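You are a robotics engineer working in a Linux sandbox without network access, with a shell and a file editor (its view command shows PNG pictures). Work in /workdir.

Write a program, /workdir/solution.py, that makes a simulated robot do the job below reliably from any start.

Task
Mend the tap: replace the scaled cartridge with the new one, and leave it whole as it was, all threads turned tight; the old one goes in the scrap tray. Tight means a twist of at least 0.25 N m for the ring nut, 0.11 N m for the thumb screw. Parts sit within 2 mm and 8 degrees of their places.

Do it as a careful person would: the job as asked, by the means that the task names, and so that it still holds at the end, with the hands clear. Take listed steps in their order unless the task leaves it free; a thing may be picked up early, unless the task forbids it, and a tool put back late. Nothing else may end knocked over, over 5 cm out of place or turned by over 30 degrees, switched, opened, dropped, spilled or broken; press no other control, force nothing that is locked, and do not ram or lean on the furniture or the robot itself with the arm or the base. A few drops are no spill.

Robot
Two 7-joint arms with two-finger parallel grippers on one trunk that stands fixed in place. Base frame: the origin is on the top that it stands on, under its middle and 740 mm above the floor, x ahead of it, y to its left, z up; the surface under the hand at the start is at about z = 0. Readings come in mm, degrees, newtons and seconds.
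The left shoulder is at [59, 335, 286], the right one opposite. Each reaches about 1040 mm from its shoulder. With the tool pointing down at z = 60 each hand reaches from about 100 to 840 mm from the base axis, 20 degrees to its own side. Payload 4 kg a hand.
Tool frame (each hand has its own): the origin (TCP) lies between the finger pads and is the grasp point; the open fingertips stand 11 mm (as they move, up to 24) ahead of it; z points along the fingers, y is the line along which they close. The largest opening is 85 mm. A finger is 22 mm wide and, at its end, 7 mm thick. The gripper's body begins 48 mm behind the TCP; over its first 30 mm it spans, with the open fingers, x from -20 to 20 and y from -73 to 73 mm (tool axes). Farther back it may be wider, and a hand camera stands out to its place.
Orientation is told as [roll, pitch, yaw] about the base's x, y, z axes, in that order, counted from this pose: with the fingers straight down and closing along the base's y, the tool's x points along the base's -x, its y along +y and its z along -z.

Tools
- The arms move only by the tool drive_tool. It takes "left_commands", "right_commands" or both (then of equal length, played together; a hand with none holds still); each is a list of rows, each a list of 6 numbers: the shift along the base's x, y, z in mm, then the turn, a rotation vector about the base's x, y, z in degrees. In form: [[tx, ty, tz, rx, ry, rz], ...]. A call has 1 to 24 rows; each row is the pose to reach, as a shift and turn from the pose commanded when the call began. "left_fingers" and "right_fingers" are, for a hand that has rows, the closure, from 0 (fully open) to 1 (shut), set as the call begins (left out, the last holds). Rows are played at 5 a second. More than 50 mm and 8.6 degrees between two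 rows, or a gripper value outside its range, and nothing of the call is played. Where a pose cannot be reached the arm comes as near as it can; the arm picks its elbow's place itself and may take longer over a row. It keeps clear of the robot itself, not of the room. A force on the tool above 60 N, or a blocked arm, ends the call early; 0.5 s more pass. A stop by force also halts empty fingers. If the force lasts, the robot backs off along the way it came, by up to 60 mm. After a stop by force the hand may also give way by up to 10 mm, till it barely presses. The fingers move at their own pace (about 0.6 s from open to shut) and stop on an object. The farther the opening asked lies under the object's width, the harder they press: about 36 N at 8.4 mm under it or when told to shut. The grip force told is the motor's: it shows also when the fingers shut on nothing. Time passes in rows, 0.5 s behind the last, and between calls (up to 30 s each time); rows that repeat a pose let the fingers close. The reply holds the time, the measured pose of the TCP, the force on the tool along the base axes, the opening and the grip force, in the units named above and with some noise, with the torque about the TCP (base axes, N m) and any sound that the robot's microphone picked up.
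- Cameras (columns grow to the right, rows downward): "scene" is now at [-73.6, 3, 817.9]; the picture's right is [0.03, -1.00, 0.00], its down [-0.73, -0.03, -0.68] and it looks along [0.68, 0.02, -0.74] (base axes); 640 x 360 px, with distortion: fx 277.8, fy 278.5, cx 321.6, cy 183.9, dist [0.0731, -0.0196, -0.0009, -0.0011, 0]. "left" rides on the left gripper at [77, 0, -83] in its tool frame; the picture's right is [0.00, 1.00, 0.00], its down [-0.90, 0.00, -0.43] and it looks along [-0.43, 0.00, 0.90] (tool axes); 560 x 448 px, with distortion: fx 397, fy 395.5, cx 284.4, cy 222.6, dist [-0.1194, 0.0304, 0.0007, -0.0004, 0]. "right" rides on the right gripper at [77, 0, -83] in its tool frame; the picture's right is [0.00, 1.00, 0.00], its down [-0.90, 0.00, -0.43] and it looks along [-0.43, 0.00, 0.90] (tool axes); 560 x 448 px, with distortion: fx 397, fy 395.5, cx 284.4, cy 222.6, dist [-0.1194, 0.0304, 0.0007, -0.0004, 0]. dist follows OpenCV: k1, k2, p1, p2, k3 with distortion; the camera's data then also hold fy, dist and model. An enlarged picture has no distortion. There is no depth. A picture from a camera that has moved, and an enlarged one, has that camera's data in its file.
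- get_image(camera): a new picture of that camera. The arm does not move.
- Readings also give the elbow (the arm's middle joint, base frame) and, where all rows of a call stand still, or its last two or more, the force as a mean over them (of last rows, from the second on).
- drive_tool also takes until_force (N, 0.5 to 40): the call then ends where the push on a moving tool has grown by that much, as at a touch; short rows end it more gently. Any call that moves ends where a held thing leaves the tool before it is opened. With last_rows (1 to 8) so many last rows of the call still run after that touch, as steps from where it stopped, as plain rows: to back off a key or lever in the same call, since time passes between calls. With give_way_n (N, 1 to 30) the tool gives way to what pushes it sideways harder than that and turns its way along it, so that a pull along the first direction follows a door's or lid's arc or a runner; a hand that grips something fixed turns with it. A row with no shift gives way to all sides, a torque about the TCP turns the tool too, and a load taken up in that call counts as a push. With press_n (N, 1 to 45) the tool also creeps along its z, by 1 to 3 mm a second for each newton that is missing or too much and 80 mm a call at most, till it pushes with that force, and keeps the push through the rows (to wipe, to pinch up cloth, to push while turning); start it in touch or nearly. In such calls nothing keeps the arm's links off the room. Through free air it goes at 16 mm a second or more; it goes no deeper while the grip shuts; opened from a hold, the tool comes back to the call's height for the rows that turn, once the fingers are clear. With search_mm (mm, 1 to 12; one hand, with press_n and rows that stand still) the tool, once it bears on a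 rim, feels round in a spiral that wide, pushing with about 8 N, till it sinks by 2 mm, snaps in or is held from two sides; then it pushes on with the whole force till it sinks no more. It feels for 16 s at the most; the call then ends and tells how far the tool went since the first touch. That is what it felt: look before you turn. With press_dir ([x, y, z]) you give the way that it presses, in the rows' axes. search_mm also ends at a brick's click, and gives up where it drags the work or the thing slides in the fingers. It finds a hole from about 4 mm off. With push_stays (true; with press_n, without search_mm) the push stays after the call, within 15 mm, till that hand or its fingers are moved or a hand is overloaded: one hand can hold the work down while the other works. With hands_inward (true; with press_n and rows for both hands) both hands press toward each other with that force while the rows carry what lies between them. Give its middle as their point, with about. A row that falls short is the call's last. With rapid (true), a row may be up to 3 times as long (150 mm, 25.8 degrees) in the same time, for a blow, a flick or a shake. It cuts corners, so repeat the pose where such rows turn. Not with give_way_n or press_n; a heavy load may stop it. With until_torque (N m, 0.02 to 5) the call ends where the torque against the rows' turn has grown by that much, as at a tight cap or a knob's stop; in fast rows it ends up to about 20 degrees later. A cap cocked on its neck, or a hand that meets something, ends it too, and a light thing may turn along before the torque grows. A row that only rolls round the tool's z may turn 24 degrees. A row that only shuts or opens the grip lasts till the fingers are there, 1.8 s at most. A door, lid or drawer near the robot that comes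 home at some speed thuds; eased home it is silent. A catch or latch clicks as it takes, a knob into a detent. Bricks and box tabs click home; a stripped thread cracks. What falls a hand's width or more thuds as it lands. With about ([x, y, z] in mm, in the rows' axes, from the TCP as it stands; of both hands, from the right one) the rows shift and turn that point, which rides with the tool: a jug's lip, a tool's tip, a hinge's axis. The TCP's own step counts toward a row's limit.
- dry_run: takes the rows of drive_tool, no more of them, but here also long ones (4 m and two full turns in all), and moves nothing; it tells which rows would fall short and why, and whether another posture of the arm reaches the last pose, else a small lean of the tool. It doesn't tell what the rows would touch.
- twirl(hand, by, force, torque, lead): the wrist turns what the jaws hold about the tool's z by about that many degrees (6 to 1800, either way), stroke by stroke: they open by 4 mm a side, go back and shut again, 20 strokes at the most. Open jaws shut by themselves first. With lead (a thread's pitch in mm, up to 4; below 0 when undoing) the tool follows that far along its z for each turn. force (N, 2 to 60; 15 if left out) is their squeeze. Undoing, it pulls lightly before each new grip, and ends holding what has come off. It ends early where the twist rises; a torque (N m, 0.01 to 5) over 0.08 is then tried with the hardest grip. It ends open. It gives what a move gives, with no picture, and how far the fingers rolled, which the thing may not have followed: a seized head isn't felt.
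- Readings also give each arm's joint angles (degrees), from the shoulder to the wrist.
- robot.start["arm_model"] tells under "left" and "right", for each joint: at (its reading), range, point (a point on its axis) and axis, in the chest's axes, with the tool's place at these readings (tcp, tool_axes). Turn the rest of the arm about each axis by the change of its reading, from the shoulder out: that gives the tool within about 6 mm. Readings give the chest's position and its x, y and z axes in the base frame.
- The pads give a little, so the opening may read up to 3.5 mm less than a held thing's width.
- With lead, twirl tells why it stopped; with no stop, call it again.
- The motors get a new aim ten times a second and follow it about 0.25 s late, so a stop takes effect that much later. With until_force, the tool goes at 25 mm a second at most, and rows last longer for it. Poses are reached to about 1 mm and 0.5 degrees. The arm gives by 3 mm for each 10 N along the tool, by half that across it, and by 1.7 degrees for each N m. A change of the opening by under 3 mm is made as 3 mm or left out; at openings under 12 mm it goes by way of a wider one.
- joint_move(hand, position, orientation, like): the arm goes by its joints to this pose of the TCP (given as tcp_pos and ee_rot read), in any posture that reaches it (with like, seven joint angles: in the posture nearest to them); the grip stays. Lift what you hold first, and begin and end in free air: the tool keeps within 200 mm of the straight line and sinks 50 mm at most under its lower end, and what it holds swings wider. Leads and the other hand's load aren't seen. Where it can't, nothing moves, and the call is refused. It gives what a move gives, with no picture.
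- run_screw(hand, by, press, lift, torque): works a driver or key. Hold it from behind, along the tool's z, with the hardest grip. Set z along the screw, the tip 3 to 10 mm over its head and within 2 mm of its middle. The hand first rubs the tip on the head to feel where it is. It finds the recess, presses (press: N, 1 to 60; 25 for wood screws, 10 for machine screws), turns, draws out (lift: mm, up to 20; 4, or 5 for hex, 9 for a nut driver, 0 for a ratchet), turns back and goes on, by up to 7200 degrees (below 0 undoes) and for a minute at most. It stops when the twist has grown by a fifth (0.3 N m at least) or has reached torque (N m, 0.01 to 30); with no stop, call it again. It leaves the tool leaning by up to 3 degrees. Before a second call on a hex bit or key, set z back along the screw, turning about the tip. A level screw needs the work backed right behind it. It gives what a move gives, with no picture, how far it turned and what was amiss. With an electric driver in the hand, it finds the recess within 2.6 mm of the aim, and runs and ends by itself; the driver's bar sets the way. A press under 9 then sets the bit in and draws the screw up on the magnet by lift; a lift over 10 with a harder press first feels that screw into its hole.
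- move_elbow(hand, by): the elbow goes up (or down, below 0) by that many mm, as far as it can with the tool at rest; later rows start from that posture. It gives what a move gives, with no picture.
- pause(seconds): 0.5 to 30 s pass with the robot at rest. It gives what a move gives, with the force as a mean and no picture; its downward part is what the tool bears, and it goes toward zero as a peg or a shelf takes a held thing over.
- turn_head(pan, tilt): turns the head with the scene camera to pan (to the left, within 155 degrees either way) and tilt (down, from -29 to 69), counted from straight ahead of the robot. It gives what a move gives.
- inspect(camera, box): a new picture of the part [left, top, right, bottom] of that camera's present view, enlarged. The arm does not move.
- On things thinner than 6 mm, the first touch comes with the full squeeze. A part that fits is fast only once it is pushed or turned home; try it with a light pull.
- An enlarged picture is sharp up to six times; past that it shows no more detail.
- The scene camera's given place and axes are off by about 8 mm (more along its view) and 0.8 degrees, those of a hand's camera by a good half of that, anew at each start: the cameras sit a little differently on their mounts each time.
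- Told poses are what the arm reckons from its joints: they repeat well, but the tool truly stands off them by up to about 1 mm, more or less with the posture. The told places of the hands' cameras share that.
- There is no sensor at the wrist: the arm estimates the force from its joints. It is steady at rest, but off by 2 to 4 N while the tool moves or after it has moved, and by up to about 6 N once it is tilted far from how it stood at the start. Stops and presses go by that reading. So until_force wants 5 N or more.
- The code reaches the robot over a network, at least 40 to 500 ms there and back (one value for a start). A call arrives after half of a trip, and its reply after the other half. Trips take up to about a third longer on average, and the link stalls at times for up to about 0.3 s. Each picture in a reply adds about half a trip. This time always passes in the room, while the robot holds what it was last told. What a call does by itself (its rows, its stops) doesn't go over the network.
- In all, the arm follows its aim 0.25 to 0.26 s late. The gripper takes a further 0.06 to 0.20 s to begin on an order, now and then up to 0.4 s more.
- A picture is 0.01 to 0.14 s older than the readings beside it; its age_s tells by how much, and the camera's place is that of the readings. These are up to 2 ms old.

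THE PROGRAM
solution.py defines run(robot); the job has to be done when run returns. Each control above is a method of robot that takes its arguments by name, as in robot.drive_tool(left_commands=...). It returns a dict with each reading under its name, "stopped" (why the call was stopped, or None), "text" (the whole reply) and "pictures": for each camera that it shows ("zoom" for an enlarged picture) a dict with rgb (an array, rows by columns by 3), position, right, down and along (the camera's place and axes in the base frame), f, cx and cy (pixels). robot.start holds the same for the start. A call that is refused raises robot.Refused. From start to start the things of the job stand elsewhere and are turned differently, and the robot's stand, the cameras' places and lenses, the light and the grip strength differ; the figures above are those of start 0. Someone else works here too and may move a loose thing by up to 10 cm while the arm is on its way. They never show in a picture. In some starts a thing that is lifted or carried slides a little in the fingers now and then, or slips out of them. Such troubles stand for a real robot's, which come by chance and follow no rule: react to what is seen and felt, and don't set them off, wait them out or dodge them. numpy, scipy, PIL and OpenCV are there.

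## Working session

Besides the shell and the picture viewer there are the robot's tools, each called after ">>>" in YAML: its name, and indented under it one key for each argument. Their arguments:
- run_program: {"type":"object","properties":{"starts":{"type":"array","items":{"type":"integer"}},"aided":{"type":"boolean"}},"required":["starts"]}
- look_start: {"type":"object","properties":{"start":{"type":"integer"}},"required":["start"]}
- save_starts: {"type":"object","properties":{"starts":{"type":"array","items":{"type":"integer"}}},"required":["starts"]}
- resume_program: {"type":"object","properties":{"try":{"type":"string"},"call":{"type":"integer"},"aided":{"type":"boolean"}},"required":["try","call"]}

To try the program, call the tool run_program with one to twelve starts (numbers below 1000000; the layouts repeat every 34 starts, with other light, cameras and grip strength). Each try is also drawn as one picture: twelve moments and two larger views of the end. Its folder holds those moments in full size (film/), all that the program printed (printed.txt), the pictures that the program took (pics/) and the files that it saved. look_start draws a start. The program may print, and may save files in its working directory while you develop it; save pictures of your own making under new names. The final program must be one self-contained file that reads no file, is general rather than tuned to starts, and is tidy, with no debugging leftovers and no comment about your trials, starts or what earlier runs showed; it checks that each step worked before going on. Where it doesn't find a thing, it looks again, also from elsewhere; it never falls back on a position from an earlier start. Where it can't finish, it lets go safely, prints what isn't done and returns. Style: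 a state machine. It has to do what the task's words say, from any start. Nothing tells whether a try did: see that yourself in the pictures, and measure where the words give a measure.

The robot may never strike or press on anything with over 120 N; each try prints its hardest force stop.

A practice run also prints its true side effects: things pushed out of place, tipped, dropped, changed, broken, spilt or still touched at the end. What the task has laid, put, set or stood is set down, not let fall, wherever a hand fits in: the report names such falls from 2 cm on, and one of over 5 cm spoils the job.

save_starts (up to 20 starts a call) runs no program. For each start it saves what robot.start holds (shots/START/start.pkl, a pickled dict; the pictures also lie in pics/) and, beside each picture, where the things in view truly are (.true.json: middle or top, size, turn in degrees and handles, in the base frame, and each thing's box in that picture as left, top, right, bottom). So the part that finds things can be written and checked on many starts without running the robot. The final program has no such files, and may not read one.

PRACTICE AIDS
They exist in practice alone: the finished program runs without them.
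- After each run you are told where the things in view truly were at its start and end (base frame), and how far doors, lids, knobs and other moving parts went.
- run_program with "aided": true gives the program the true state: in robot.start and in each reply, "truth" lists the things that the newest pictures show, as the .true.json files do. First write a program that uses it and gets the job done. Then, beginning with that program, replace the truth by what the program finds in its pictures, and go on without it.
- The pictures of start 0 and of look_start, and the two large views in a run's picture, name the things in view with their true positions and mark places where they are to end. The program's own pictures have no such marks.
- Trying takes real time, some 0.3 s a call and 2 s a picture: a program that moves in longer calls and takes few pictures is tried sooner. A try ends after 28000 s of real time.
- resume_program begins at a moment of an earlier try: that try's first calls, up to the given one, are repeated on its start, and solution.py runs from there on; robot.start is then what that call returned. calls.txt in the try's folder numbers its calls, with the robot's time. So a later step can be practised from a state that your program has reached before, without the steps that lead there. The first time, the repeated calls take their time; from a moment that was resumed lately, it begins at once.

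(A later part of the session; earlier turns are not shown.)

View /workdir/my/m.png

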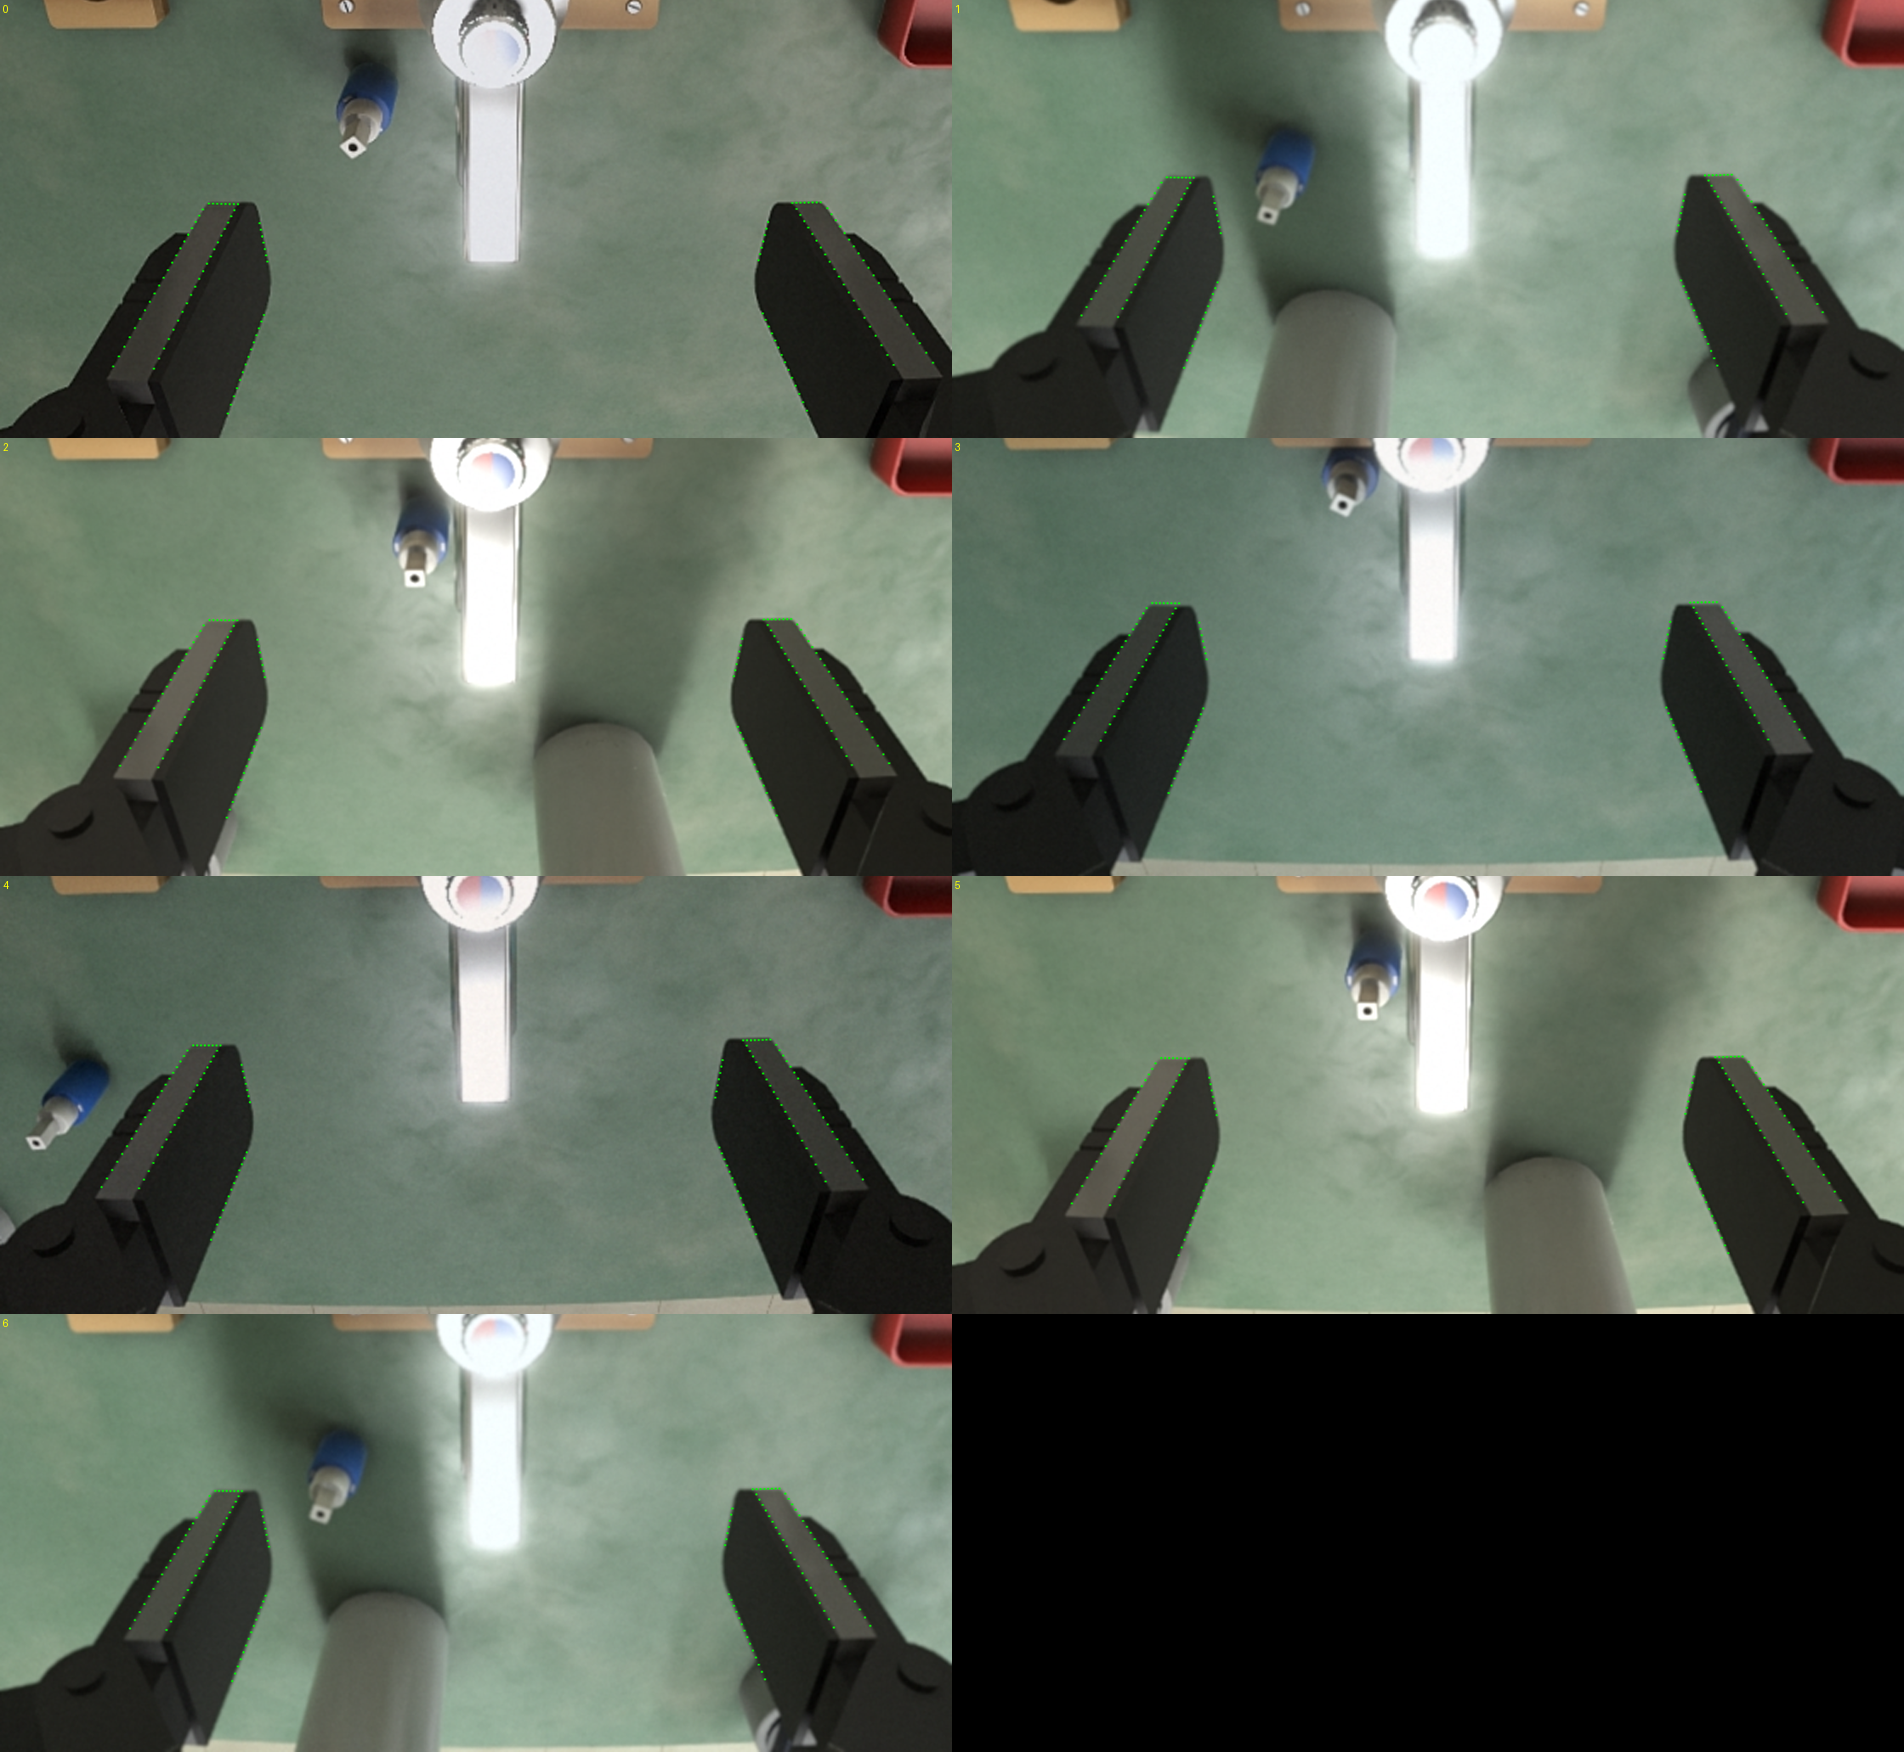

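```bash
cd /workdir && ls && wc -l src/*.py dbg.py && cat build.sh lg.sh && cat src/a_geometry.py src/b_vision.py
```

```text
aided.py
base.py
build.sh
c1.py
cal1.py
cal2.py
core.py
dbg.py
dev
ds.py
e1.py
e10.py
e11.py
e12.py
e2.py
e3.py
e4.py
e5.py
e6.py
e7.py
e8.py
e9.py
g1.py
g2.py
lg.sh
lib0.py
mont.py
my
parts.py
pics
pt1.py
rect.py
runs
sc1.py
shots
solution.py
src
start0
t0.py
t1.py
t2.py
t3.py
t4.py
t5.py
t6.py
t7.py
t8.py
t9.py
tab.py
util.py
vis.py
  111 src/a_geometry.py
  274 src/b_vision.py
  115 src/c_things.py
  194 src/d_arm.py
   91 src/e_bench.py
  166 src/f_hand.py
  298 src/g_job.py
   67 dbg.py
 1316 total
#!/bin/bash
# build.sh [extra files...] : concatenates src into solution.py
cd /workdir
python3 - "$@" <<'PY'
import sys,glob
parts=[open(f).read().rstrip('\n') for f in sorted(glob.glob('src/[a-z]_*.py'))]
open('core.py','w').write('\n\n\n'.join(parts)+'\n')
extra=[open(f).read().rstrip('\n') for f in sys.argv[1:] if f!='-n']
if '-n' not in sys.argv: open('solution.py','w').write('\n\n\n'.join(parts+extra)+'\n')
PY
#!/bin/bash
# lg.sh RUN [from] [to]
sed -e 's/stopped in row \([0-9]*\) ([a-z]* hand): /#\1 /' -e 's/changed by as much as was as[ked]*/touch/' -e 's/ drive / /' -e 's/, /,/g' -e 's/  */ /g' runs/$1/printed.txt | awk -v a="${2:-}" -v b="${3:-}" 'BEGIN{on=(a=="")} {if(a!="" && $0 ~ a) on=1; if(on && b!="" && $0 ~ b) exit; if(on) print}' | cut -c1-190
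"""Mend the mixer tap: take it apart, scrap the scaled cartridge, fit the new one and put it together.

One arm does the work. The scene camera finds the tap, the hand's camera is calibrated on it, and
every part is measured by fitting a model of its edges to the pictures. Units: mm, degrees, newtons.
"""
from collections import Counter
from dataclasses import dataclass

import cv2
import numpy as np
from scipy.optimize import least_squares
from scipy.spatial.transform import Rotation

UP = np.array([0., 0., 1.])
DOWN = np.diag([-1., 1., -1.])


class Stuck(Exception):
    """The job cannot go on."""


class Dropped(Exception):
    """The part has left the fingers."""


# ---------------------------------------------------------------- geometry

def turn(axes, angles):
    return Rotation.from_euler(axes, angles, degrees=True).as_matrix()


def wrap(angle, period=360.):
    return (angle + period / 2) % period - period / 2


def heading(vector):
    return np.degrees(np.arctan2(vector[1], vector[0]))


def unit(angle):
    return np.array([np.cos(np.radians(angle)), np.sin(np.radians(angle)), 0.])


def at(point, z):
    return np.array([point[0], point[1], z], float)


def apart(a, b):
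    """Level distance between points."""
    return np.linalg.norm((np.asarray(a) - b)[..., :2], axis=-1)


def level_grid(centre, half, step):
    span = np.arange(-half, half + step / 2, step)
    return centre + np.stack(np.meshgrid(span, span, [0.], indexing='ij'), -1)[:, :, 0]


class Pose:
    """A frame; calling it takes points from the frame into its parent."""

    def __init__(self, origin, axes=np.eye(3)):
        self.origin, self.axes = np.array(origin, float), axes

    def __call__(self, points):
        return np.asarray(points, float) @ self.axes.T + self.origin

    def __matmul__(self, other):
        return Pose(self(other.origin), self.axes @ other.axes)

    def local(self, points):
        return (points - self.origin) @ self.axes

    def inverse(self):
        return Pose(self.local(np.zeros(3)), self.axes.T)

    def shifted(self, shift):
        return Pose(self.origin + shift, self.axes)

    def spun(self, angle):
        return Pose(self.origin, self.axes @ turn('z', angle))

    def nudged(self, step, frame=np.eye(3), about=np.zeros(3)):
        """Shifted by step[:3] and turned by step[3:] in the frame's axes, about a point of its own."""
        spin = Rotation.from_rotvec(frame @ step[3:], degrees=True).as_matrix()
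        pivot = self(about)
        return Pose(pivot + spin @ (self.origin - pivot) + frame @ step[:3], spin @ self.axes)

    @property
    def z(self):
        return self.origin[2]

    @property
    def yaw(self):
        return heading(self.axes[:, 0])

    @property
    def tilt(self):
        return np.degrees(np.arccos(np.clip(self.axes[2, 2], -1, 1)))


def tool(position, yaw, lean=0.):
    """A tool pose with a level closing line; a lean above 0 lifts the camera's side."""
    return Pose(position, turn('yz', [lean, yaw]) @ DOWN)


def attitude(pose):
    """The yaw and lean of a tool pose."""
    yaw = heading(pose.axes[:, 1]) - 90
    return yaw, np.degrees(np.arctan2(-pose.axes[:, 2] @ unit(yaw), -pose.axes[2, 2]))


# ---------------------------------------------------------------- pictures

BENCH_CHROMA = (-.17, .15)


def sample(image, pixels):
    count = pixels.size // 2
    rows = np.resize(pixels.astype(np.float32), (count // 512 + 1, 512, 2))
    return cv2.remap(image, rows, None, cv2.INTER_LINEAR).reshape(-1, 3)[:count].reshape(*pixels.shape[:-1], 3)


def chroma(rgb):
    """Log ratios of red to green and of green to blue."""
    level = np.log(rgb.astype(np.float32) + 8)
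    return level[..., 0] - level[..., 1], level[..., 1] - level[..., 2]


def is_bench(rgb):
    red, yellow = chroma(rgb)
    return (red < -.075) & (red > -.4) & (yellow > .03) & (yellow < .32)


def is_wood(rgb):
    red, yellow = chroma(rgb)
    return (red > .1) & (red < .5) & (yellow > .27)


def is_blue(rgb):
    red, yellow = chroma(rgb)
    return (red < -.12) & (yellow < -.1)


def is_red(rgb):
    red, yellow = chroma(rgb)
    return (red > .5) & (yellow < .35)


def is_gold(rgb):
    red, yellow = chroma(rgb)
    return (red > -.1) & (yellow > .45)


def is_brown(rgb):
    red, yellow = chroma(rgb)
    return (red > -.06) & (red < .4) & (yellow > .1)


def is_plain(rgb):
    red, yellow = chroma(rgb)
    return (np.abs(red) < .22) & (np.abs(yellow - .05) < .22)


def densest(mask, grid, width):
    """The grid's point with the most of the mask in a square of that width round it, and the share there."""
    size = int(width / apart(grid[0, 0], grid[0, 1])) | 1
    share = cv2.blur(cv2.blur(mask.astype(np.float32), (size, size)), (size // 3 | 1, size // 3 | 1))
    return grid[np.unravel_index(share.argmax(), share.shape)], share.max()


class View:
    """A picture with its camera; mount corrects the camera's place in the hand's axes, gains its colour cast."""

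    def __init__(self, picture, hand=Pose(np.zeros(3)), mount=np.zeros(6), gains=np.ones(3)):
        self.picture, self.hand, self.gains = picture, hand, gains
        self.rgb = np.ascontiguousarray(picture['rgb'])
        self.size = np.array(self.rgb.shape[1::-1])
        self.focal = np.array([picture['f'], picture.get('fy', picture['f'])])
        self.middle = np.array([picture['cx'], picture['cy']])
        self.dist = np.array(picture.get('dist', np.zeros(5)), float)
        self.slopes = {}
        self.remount(mount)

    def remount(self, mount):
        told = np.array([self.picture[name] for name in ('right', 'down', 'along')], float)
        self.position = np.array(self.picture['position']) + self.hand.axes @ mount[:3]
        self.axes = told @ Rotation.from_rotvec(self.hand.axes @ mount[3:], degrees=True).as_matrix().T

    def project(self, points):
        local = (points - self.position) @ self.axes.T
        depth = np.maximum(local[..., 2], 1.)
        x, y = local[..., 0] / depth, local[..., 1] / depth
        k1, k2, p1, p2, _ = self.dist
        r = np.minimum(x * x + y * y, 2.5)
        bend = 1 + k1 * r + k2 * r * r
        bent = [x * bend + 2 * p1 * x * y + p2 * (r + 2 * x * x), y * bend + p1 * (r + 2 * y * y) + 2 * p2 * x * y]
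        return np.stack(bent, -1) * self.focal + self.middle

    def inside(self, pixels):
        return np.all((pixels > 3) & (pixels < self.size - 4), -1)

    def scale(self, point):
        """Pixels for each mm at a point."""
        return self.focal[0] / max(30., (point - self.position) @ self.axes[2])

    def colours(self, points):
        """The colours at the points; black outside the picture."""
        return sample(self.rgb, self.project(points)) * self.gains

    def balance(self, points):
        """Set the gains by points that lie mostly on the bare bench."""
        pixels = self.project(points)
        red, yellow = np.median(chroma(sample(self.rgb, pixels)[self.inside(pixels)]), 1)
        self.gains = np.exp(np.clip([BENCH_CHROMA[0] - red, 0, yellow - BENCH_CHROMA[1]], -.2, .2))

    def box(self, centre, half):
        """The part of the picture that shows so many mm round a point."""
        reach = np.minimum(half * self.scale(centre) * self.size / self.size[1], self.size / 2)
        middle = np.clip(self.project(centre), reach, self.size - reach)
        return [int(round(v)) for v in (*(middle - reach), *(middle + reach))]

    def contrast(self, pixels, normals, blur):
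        """The change of colour at the pixels, along the normals and across them."""
        blur = max(.75, round(blur * 4) / 4)
        if blur not in self.slopes:
            smooth = cv2.GaussianBlur(np.sqrt(self.rgb.astype(np.float32) * 255), (0, 0), blur)
            self.slopes[blur] = [cv2.Sobel(smooth, -1, *way, scale=blur / 3.2) for way in ((1, 0), (0, 1))]
        gx, gy = (sample(slope, pixels) for slope in self.slopes[blur])
        nx, ny = normals[..., :1], normals[..., 1:]
        return np.linalg.norm(gx * nx + gy * ny, axis=-1), np.linalg.norm(gy * nx - gx * ny, axis=-1)

    def hidden(self, points, screens):
        """Which points lie behind one of the screens (functions that tell if points are in a solid)."""
        way = self.position - points
        way = way / np.linalg.norm(way, axis=-1, keepdims=True)
        rays = points[..., None, :] + way[..., None, :] * np.geomspace(1, 260, 56)[:, None]
        return np.any([screen(rays).any(-1) for screen in screens], 0) | ~self.inside(self.project(points))


# ---------------------------------------------------------------- edge models

def circle(radius, z, x=0., y=0., gap=2.):
    """Edge points with their tangents."""
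    angle = np.linspace(0, 2 * np.pi, max(12, int(2 * np.pi * radius / gap)), endpoint=False)
    cos, sin, zero = np.cos(angle), np.sin(angle), np.zeros_like(angle)
    return np.stack([x + radius * cos, y + radius * sin, z + zero, -sin, cos, zero], 1)


def line(a, b, gap=2.5):
    a, way = np.array(a, float), np.subtract(b, a)
    count = max(2, int(round(np.linalg.norm(way) / gap)))
    points = a + way * (np.arange(count)[:, None] + .5) / count
    return np.hstack([points, np.tile(way / np.linalg.norm(way), (count, 1))])


def rectangle(x, y, z, gap, corner=0.):
    return np.vstack([line((corner - x, side * y, z), (x - corner, side * y, z), gap) for side in (-1, 1)] +
                     [line((side * x, corner - y, z), (side * x, y - corner, z), gap) for side in (-1, 1)])


def bar(x0, z0, x1, z1, y, gap=3.):
    """The top of a bar that reaches out along x."""
    return np.vstack([line((x0, side * y, z0), (x1, side * y, z1), gap) for side in (-1, 1)] +
                     [line((x1, -y, z1), (x1, y, z1), gap)])


class Shape:
    """Edges of a thing, with the cones (z0, z1, r0, r1) and boxes (x0, x1, y0, y1, z0, z1) that fill it.

    flanks are cylinders (z0, z1, r) whose outline counts as an edge too.
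    """

    def __init__(self, edges, cones=(), boxes=(), flanks=()):
        self.edges, self.cones, self.boxes, self.flanks = np.vstack(edges), cones, boxes, flanks
        self.bounds = np.stack([self.edges[:, :3].min(0), self.edges[:, :3].max(0)], 1).ravel()

    def fills(self, points):
        radius, z = np.hypot(points[..., 0], points[..., 1]), points[..., 2]
        full = np.zeros(z.shape, bool)
        for z0, z1, r0, r1 in self.cones:
            full |= (z > z0 + .3) & (z < z1 - .3) & (radius < r0 + (r1 - r0) * (z - z0) / (z1 - z0) - .6)
        for box in self.boxes:
            full |= np.all((points > np.add(box[::2], .3)) & (points < np.subtract(box[1::2], .3)), -1)
        return full

    def screen(self, pose):
        return lambda points: self.fills(pose.local(points))

    def trace(self, view, pose, screens):
        """The edge points in sight, their pixels and the edges' normals there."""
        eye, edges = pose.local(view.position), [self.edges]
        for z0, z1, radius in self.flanks:
            if apart(eye, 0) > 1.5 * radius:
                side = np.degrees(np.arccos(radius / apart(eye, 0)))
                rims = [radius * unit(heading(eye) + sign * side) for sign in (-1, 1)]
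                edges += [line(at(rim, z0), at(rim, z1)) for rim in rims]
        edges = np.vstack(edges)
        edges = edges[~view.hidden(pose(edges[:, :3]), [self.screen(pose), *screens])]
        pixels = view.project(pose(edges[:, :3]))
        along = view.project(pose(edges[:, :3] + edges[:, 3:])) - pixels
        return edges[:, :3], pixels, along[:, ::-1] * [1, -1] / (np.linalg.norm(along, axis=1, keepdims=True) + 1e-9)


def search(view, shape, poses, half, step, screens=(), weight=None):
    """The pose, shifted level within half, that puts the shape's edges best on the picture's; and its merit.

    weight(pose, shifts) tells how likely each shift is on other grounds.
    """
    shifts = level_grid(np.zeros(3), half, step).reshape(-1, 1, 3)
    best, merit = poses[0], -1.
    for pose in poses:
        points, _, normals = shape.trace(view, pose, screens)
        if len(points) > len(shape.edges) / 5:
            blur = .4 * step * view.scale(pose.origin)
            along, across = view.contrast(view.project(pose(points) + shifts), normals, blur)
            merits = np.mean((along - across) / (along + across + 10), 1) * (weight(pose, shifts) if weight else 1)
            if merits.max() > merit:
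                best, merit = pose.shifted(shifts[merits.argmax(), 0]), merits.max()
    return best, merit


def pair_up(view, shape, pose, reach, screens=()):
    """For each edge point in sight: the picture's edge within reach of it, and how clear that is."""
    points, pixels, normals = shape.trace(view, pose, screens)
    if not len(points):
        return points, pixels, normals, np.zeros(0)
    scale = view.scale(pose(points.mean(0)))
    span = np.linspace(-1, 1, 25)
    offsets = span * max(2., reach * scale)
    along, across = view.contrast(pixels[:, None] + normals[:, None] * offsets[:, None], normals[:, None], .2 * scale)
    clear = np.clip(along - 1.5 * across, 0, None) ** 2
    clear = clear / (clear + 12 ** 2)
    clear[:, 1:-1] *= (along[:, 1:-1] >= along[:, :-2]) & (along[:, 1:-1] > along[:, 2:])
    rows = np.arange(len(points))
    peak = 1 + np.argmax((clear * (1 - span ** 2 / 2))[:, 1:-1], 1)
    before, top, after = (along[rows, peak + k] for k in (-1, 0, 1))
    between = np.clip((before - after) / (2 * (before - 2 * top + after) - 1e-6), -.5, .5)
    shift = offsets[peak] + between * (offsets[1] - offsets[0])
    return points, pixels + normals * shift[:, None], normals, clear[rows, peak]


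def misses(view, pose, pairs, soft):
    """Residuals of the paired edges; those far over soft (mm) count for little."""
    points, pixels, normals, clear = pairs
    if not len(points):
        return clear
    miss = np.sum((view.project(pose(points)) - pixels) * normals, 1) / view.scale(pose(points.mean(0)))
    return np.sign(miss) * np.sqrt(clear * np.log1p((miss / soft) ** 2))


def refine(view, shape, start, slack, screens=(), frame=np.eye(3), about=np.zeros(3)):
    """The pose fitted to the picture, and the share of its edges that are seen.

    slack tells how far it is likely to lie off the start: three shifts and three turns in the frame's axes.
    """
    spread = np.diag(slack)[:, np.nonzero(slack)[0]]
    change, pose = np.zeros(spread.shape[1]), start
    for reach in (2.5, 1.5, 1., .6):
        pairs = pair_up(view, shape, pose, reach, screens)
        change = least_squares(
            lambda x: np.r_[misses(view, start.nudged(spread @ x, frame, about), pairs, reach / 3), x],
            change, max_nfev=12).x
        pose = start.nudged(spread @ change, frame, about)
    clear = pair_up(view, shape, pose, .6, screens)[3]
    return pose, clear.sum() / max(len(clear), len(shape.edges) / 3)


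def adjust(sights, shape, pose):
    """The hand camera's mount and the shape's level pose that agree with all (view, pose in it) sights."""
    def placed(x):
        return pose.nudged(np.array([x[6], x[7], 0, 0, 0, x[8]]))

    def residuals(x, pairs, soft):
        for view, _ in sights:
            view.remount(x[:6])
        fits = [misses(view, placed(x), pair, soft) for (view, _), pair in zip(sights, pairs)]
        return np.hstack([*fits, x[:6] / [2, 2, 2, .2, .2, .2]])

    pairs = [pair_up(view, shape, seen, .8) for view, seen in sights]
    change = np.zeros(9)
    for soft in (5., 1., .4):
        change = least_squares(residuals, change, args=(pairs, soft), max_nfev=20).x
    return change[:6], placed(change)
```

```bash
cd /workdir && cat src/c_things.py src/d_arm.py
```

```text
# ---------------------------------------------------------------- the things

SCREW_TOP, BLOCK_TOP, BORE_MOUTH, TRAY_FLOOR, TRAY_RIM = 181., 36., 130., 4., 30.

# The tap's frame lies on the bench under its axis, with x along the spout.
BODY = dict(cones=[(BLOCK_TOP, 146, 27, 27), (146, 165, 9, 9)], boxes=[(0, 114, -14, 14, 68, 95)])
MARKS = [rectangle(55, 85, BLOCK_TOP, 5, 8), circle(7.9, SCREW_TOP, gap=1.2),
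         *[circle(3.3, 37.3, x, y, 1.5) for x in (-42, 42) for y in (-72, 72)],
         *[circle(2.7, BLOCK_TOP, 12, y, 1.2) for y in (-58, 58)]]
TAP_MARKS = Shape(MARKS, BODY['cones'] + [(146, 167, 20, 20), (167, SCREW_TOP, 10, 10)],
                  BODY['boxes'] + [(0, 87, -11, 11, 155, 176)])
TAP = Shape([*MARKS, bar(30, 85, 111.5, 93.6, 12.2), bar(22, 166, 84.4, 173.2, 8.4)], TAP_MARKS.cones,
            [(0, 112, -13, 13, 68, 84), (0, 85, -9, 9, 155, 165)])
OPEN_TAP = Shape(MARKS, BODY['cones'], BODY['boxes'] + [(-55, 55, -85, 85, 0, BLOCK_TOP)])
TRAY = Shape([rectangle(65, 50, TRAY_RIM, 4, 14), rectangle(62, 47, TRAY_RIM, 4, 14)])
STEM = Shape([rectangle(5, 5, 71, .8, .5), circle(2.6, 71, gap=.8)])
CARTRIDGE = Shape([circle(15, 3), circle(15, 38.7), circle(10.5, 52.7), rectangle(5, 5, 71, 1, .5), circle(2.6, 71, gap=1)],
                  [(3, 38.7, 15, 15), (38.7, 52.7, 10.5, 10.5)], [(-5, 5, -5, 5, 52, 71)],
                  [(3, 38, 15), (39, 52, 10.5)])


@dataclass(frozen=True)
class Part:
    """A part of the tap; its frame lies at the middle of its foot."""
    name: str
    shape: Shape
    colour: object  # tells the part's pixels
    width: float  # where it is gripped
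    grip_from: float  # the fingers bear from this height up
    height: float
    seat: float  # height of its foot on the tap
    entry: float  # how far over its seat it is clear of the tap
    rests: float  # how far over its seat a light push may leave it
    period: float = 360.  # turn after which it fits again
    marked: bool = False  # whether pictures show how it is turned
    feeler: float = 0.  # for a push fit: the opening with which the fingertips meet its top

    @property
    def middle(self):
        return UP * self.height / 2

    @property
    def skin(self):
        """Points that show the part's colour."""
        _, top, _, radius = self.shape.cones[0]
        return circle(radius - 2.5, top, gap=8)[:, :3]

    def grasp(self, yaw, lean):
        """The tool's pose on the part, in the part's frame."""
        hand, slant = tool(np.zeros(3), yaw, lean), np.radians(abs(lean))
        contact = self.grip_from + 6 * np.cos(slant) + 11 * np.sin(slant)
        return hand.shifted(contact * UP - hand((fingertip(self.width) - 6) * UP))


HANDLE = Part('handle', Shape(
    [circle(19, 0), circle(18.6, 18), circle(7.9, 32, gap=1.5), bar(20, 16.7, 84, 24.2, 7.6)],
    [(0, 18, 19, 19), (18, 32, 10, 10)], flanks=[(0, 17, 19), (19, 31, 10)]),
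    is_plain, width=38, grip_from=3, height=32, seat=149, entry=21, rests=1.8, marked=True)
DOME = Part('dome cover', Shape(
    [circle(25.5, 0), circle(25.5, 22), circle(14, 30, gap=1.5), circle(11.2, 30, gap=1.5)],
    [(0, 22, 25.5, 25.5), (22, 30, 25.5, 14)], flanks=[(0, 22, 25.5)]),
    is_plain, width=51, grip_from=4, height=30, seat=116, entry=52, rests=7, feeler=25)
NUT = Part('ring nut', Shape(
    [circle(22, 0), circle(21.4, 19), circle(11.6, 19, gap=1.2)], [(0, 19, 22, 22)], flanks=[(0, 18, 22)]),
    is_gold, width=44, grip_from=3.5, height=19, seat=119, entry=50, rests=6.2, period=15)
OLD, NEW = (Part(name, CARTRIDGE, colour, width=21, grip_from=41, height=71, seat=93, entry=43, rests=32,
                 period=180, marked=True, feeler=4)
            for name, colour in (('scaled cartridge', is_brown), ('new cartridge', is_blue)))


@dataclass(frozen=True)
class Thread:
    """Something that the fingers screw down."""
    name: str
    width: float
    grip_height: float  # of the TCP
    top: float  # when it is home
    feeler: float  # opening with which the fingertips meet its top
    turns: float
    pitch: float
    tight: float  # N m


SCREW_THREAD = Thread('thumb screw', 20, 193.5, SCREW_TOP, feeler=6, turns=4, pitch=.7, tight=.15)
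NUT_THREAD = Thread('ring nut', 44, 143.5, 138, feeler=28, turns=3, pitch=1.45, tight=.35)


def locate(view, part, guess, half, screens):
    """The part's likeliest upright pose within half of the guess."""
    def tinted(pose, shifts):
        return np.sqrt(part.colour(view.colours(pose(part.skin) + shifts)).mean(1))

    tile = min(half, 24)
    poses = [guess.shifted(shift) for shift in level_grid(np.zeros(3), half - tile, 2 * tile).reshape(-1, 3)]
    poses = [pose for pose in poses if view.inside(view.project(pose(part.middle)))] or [guess]
    return search(view, part.shape, poses, tile, max(1., tile / 12), screens, tinted)


def orient(view, part, pose, screens):
    """The pose, turned so that the lever or the stem's square lies as in the picture."""
    shape, span, step = (STEM, 90, 3) if part.shape is CARTRIDGE else (part.shape, 360, 2)
    found, _ = search(view, shape, [pose.spun(yaw) for yaw in range(0, span, step)], 2, .5, screens)
    return found


def pin_marks(view, pose, screens):
    """How much paler the cartridge's shoulder is on its x axis, where the pins are marked, than on its y axis."""
    patch = level_grid(np.array([12.8, 0, 38.9]), .6, .6).reshape(-1, 3) * [1, 2, 1]
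    pallor = []
    for yaw in (0, 90):
        points = np.vstack([pose.spun(yaw + back)(patch) for back in (0, 180)])
        seen = ~view.hidden(points, [CARTRIDGE.screen(pose), *screens])
        red, yellow = chroma(view.colours(points))
        pallor.append(np.mean((red + yellow)[seen]) if seen.sum() > 4 else np.nan)
    return pallor[0] - pallor[1]
# ---------------------------------------------------------------- the arm

UPPER_ARM, FOREARM, WRIST = 420., 314., 310.
CAMERA = Pose([77, 0, -83], turn('zy', [90, -25.47]))


def fingertip(opening):
    """How far the fingertips stand ahead of the TCP."""
    return np.interp(opening, [0, 25, 40, 55, 70, 85], [24.3, 24, 22.8, 20.1, 16.3, 11])


def hand_points(opening, width):
    """Points on the hand's outside, in the tool's frame, as it closes from an opening to a width."""
    inner, tip = opening / 2, fingertip(width)
    slices = [(tip, 11, inner, inner + 7), (tip - 18, 11, inner, inner + 9), (tip - 38, 14, inner, inner + 22),
              (-34, 19, inner, min(73, inner + 40)), (-50, 20, 0, 72), (-78, 20, 0, 73)]
    points = [(x, side * y, z) for z, depth, near, far in slices
              for x in (-depth, 0, depth) for y in np.linspace(near, far, 3) for side in (-1, 1)]
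    points += [at(46 * unit(angle), z) for z in (-85, -125, -170, -220, -270, -320) for angle in range(0, 360, 30)]
    points += [(x, y, z) for x in (55, 80, 105) for y in (-45, 0, 45) for z in (-68, -110)]
    return np.array(points, float)


class Arm:
    """One arm with its fingers and camera; keeps track of the pose that was last commanded."""

    def __init__(self, robot, side):
        self.robot, self.side, self.reply = robot, side, robot.start
        self.sign = 1 if side == 'left' else -1
        joints = robot.start['arm_model'][side]['point']
        self.shoulder = at(joints[0], joints[1][2]) + robot.start['chest position']
        self.aim = self.pose
        self.mount, self.gains = np.zeros(6), np.ones(3)
        self.first_view = self.view(robot.start['pictures'][side])

    def read(self, name):
        return np.array(self.reply[f'{self.side}_{name}'], float)

    @property
    def pose(self):
        return Pose(self.read('tcp_pos'), turn('xyz', self.read('ee_rot')) @ DOWN)

    @property
    def opening(self):
        return float(self.read('grip_width'))

    def grips(self, width):
        return abs(self.opening - width) < 3 and self.read('grasp_force') > 5

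    def extension(self, pose):
        """The way from the shoulder to the wrist."""
        return pose(-WRIST * UP) - self.shoulder

    def easy_yaw(self, point):
        """The tool's yaw at a point that leaves the last joint in the middle of its range."""
        return heading(point - self.shoulder) - 180

    def twist(self, pose):
        return wrap(attitude(pose)[0] - heading(self.extension(pose)) + 180)

    def effort(self, pose):
        """Small for an easy pose; over 20 for one that is at the arm's limits or beyond."""
        way = self.extension(pose)
        length = np.linalg.norm(way)
        corner = np.arccos(np.clip((FOREARM ** 2 + length ** 2 - UPPER_ARM ** 2) / (2 * FOREARM * length), -1, 1))
        slope = np.arcsin(way[2] / length) - corner
        forearm = np.cos(slope) * unit(heading(way)) + np.sin(slope) * UP
        bend = np.degrees(np.arccos(np.clip(forearm @ pose.axes[:, 2], -1, 1)))
        twist = abs(self.twist(pose))
        beyond = np.clip([length - 715, 265 - length, 200 - apart(way, 0), bend - 108, twist - 155], 0, None)
        return 4 * beyond.sum() + (twist / 80) ** 2 + abs(attitude(pose)[1]) / 10

    def drawn_in(self, pose):
        """The pose, shifted level toward the shoulder as far as the arm's length demands."""
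        way = self.extension(pose)
        return pose.shifted(-unit(heading(way)) * max(0, apart(way, 0) - np.sqrt(718 ** 2 - way[2] ** 2)))

    def call(self, name, **arguments):
        self.reply = getattr(self.robot, name)(hand=self.side, **arguments)
        self.aim = self.pose
        return self.reply

    def drive(self, poses, opening=None, **options):
        """Play the poses as rows; tells why the call was stopped, if it was."""
        turns = [Rotation.from_matrix(pose.axes @ self.aim.axes.T).as_rotvec(degrees=True) for pose in poses]
        options[f'{self.side}_commands'] = [[*map(float, pose.origin - self.aim.origin), *map(float, spin)]
                                            for pose, spin in zip(poses, turns)]
        if opening is not None:
            options[f'{self.side}_fingers'] = float(np.clip(1 - opening / 85, 0, 1))
        self.reply = self.robot.drive_tool(**options)
        stop = self.reply['stopped'] or ('out of reach' if 'out of reach' in self.reply['text'] else '')
        force = self.read('wrist_force')
        loaded = np.linalg.norm(force) > 6
        if stop or 'press_n' in options:
            self.aim = self.pose.shifted(-.3 * force[2] * UP * loaded)
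        elif loaded:
            self.aim = poses[-1]
        else:
            # The commanded pose is never told, so unloaded readings keep the reckoning from drifting.
            lag = Rotation.from_matrix(self.pose.axes @ poses[-1].axes.T).as_rotvec(degrees=True)
            self.aim = poses[-1].nudged(.3 * np.r_[self.pose.origin - poses[-1].origin, lag])
        if 'left the tool' in stop:
            raise Dropped
        return stop

    def move(self, goal, step=40., opening=None, **options):
        """Go straight to the goal, turning the way that keeps the last joint in range."""
        start = self.aim
        (yaw, lean), (last_yaw, last_lean) = attitude(start), attitude(goal)
        swing = wrap(last_yaw - yaw)
        if abs(swing) > 25:
            joint = -self.sign * self.read('joint angles')[6]
            twist = joint + wrap(self.twist(start) - joint)
            swing = self.twist(goal) - twist + wrap(heading(self.extension(goal)) - heading(self.extension(start)))
        way = goal.origin - start.origin
        count = int(max(np.linalg.norm(way) / step, np.hypot(swing, last_lean - lean) / 7.5)) + 1
        poses = [tool(start.origin + way * share, yaw + swing * share, lean + (last_lean - lean) * share)
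                 for share in np.minimum(np.arange(1, count + 2) / count, 1)]
        wide = abs(swing) > 100
        for rows in np.array_split(poses, -(-len(poses) // (11 if wide else 24))):
            stop = self.drive(rows, opening, **options)
            opening = None
            if stop:
                return stop
            if wide:
                self.raise_elbow()
        return ''

    def go(self, goal, step=40., opening=None):
        """A move through free air, to the goal or as near as the arm reaches."""
        goal = self.drawn_in(goal)
        stop = self.move(goal, step, opening)
        if stop and np.linalg.norm(self.pose.origin - goal.origin) > 4:
            raise Stuck(f'the arm did not get through ({stop})')

    def raise_elbow(self):
        """Turning the tool swings the elbow aside; bring it back over the line from shoulder to wrist."""
        for _ in range(4):
            aside = (self.read('elbow') - self.shoulder) @ unit(heading(self.extension(self.pose)) + 90)
            if abs(aside) < 45:
                return
            try:
                self.call('move_elbow', by=200)
            except self.robot.Refused:
                return

    def grip(self, opening):
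        self.drive([self.aim] * 4, opening)

    def roll(self, position, swing, opening, sink=0.):
        """Set the fingers, then turn the upright tool about its own axis."""
        yaw, count = attitude(self.aim)[0], int(abs(swing) / 23.5) + 1
        sunk = [tool(position - sink * UP, yaw + swing * row / count) for row in range(count + 1)]
        return self.drive([tool(position, yaw)] * 4 + sunk, opening)

    def lower(self, goal, over, step=2., force=6.):
        """Go down till something is touched, at most a little past the goal; tells how high over it that was."""
        height = np.inf
        for _ in range(4):
            stop = self.move(goal.shifted(-over * UP), step, until_force=force)
            height, before = self.pose.z - goal.z, height
            if not stop or height < 2 or before - height < 1.5:
                break
        return height

    def press(self, force, rows=6, **options):
        """Push straight down."""
        return self.drive([self.aim] * rows, press_n=force, press_dir=[0, 0, -1], **options)

    def view(self, picture):
        """The picture with its camera, placed by the tool's reading."""
        axes = np.array([picture[name] for name in ('right', 'down', 'along')]).T @ CAMERA.axes.T
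        hand = Pose(self.read('tcp_pos'), axes)
        return View(dict(picture, position=hand(CAMERA.origin)), hand, self.mount, self.gains)

    def look(self):
        return self.view(self.robot.get_image(camera=self.side)['pictures'][self.side])

    def zoom(self, centre, half):
        """An enlarged picture of so many mm round a point."""
        box = self.first_view.box(self.first_view.hand(self.pose.local(centre)), half)
        return self.view(self.robot.inspect(camera=self.side, box=box)['pictures']['zoom'])

    def screen(self):
        """Tells which points lie in the fingers."""
        pose, inner, tip = self.pose, self.opening / 2, fingertip(self.opening)

        def fills(points):
            x, y, z = np.moveaxis(pose.local(points), -1, 0)
            back = np.clip(tip - 25 - z, 0, None)
            return (z < tip + 1) & (np.abs(x) < 12.5 + back / 4) & (np.abs(y) > inner - .3) & (np.abs(y) < inner + 13 + 2 * back)
        return fills
```

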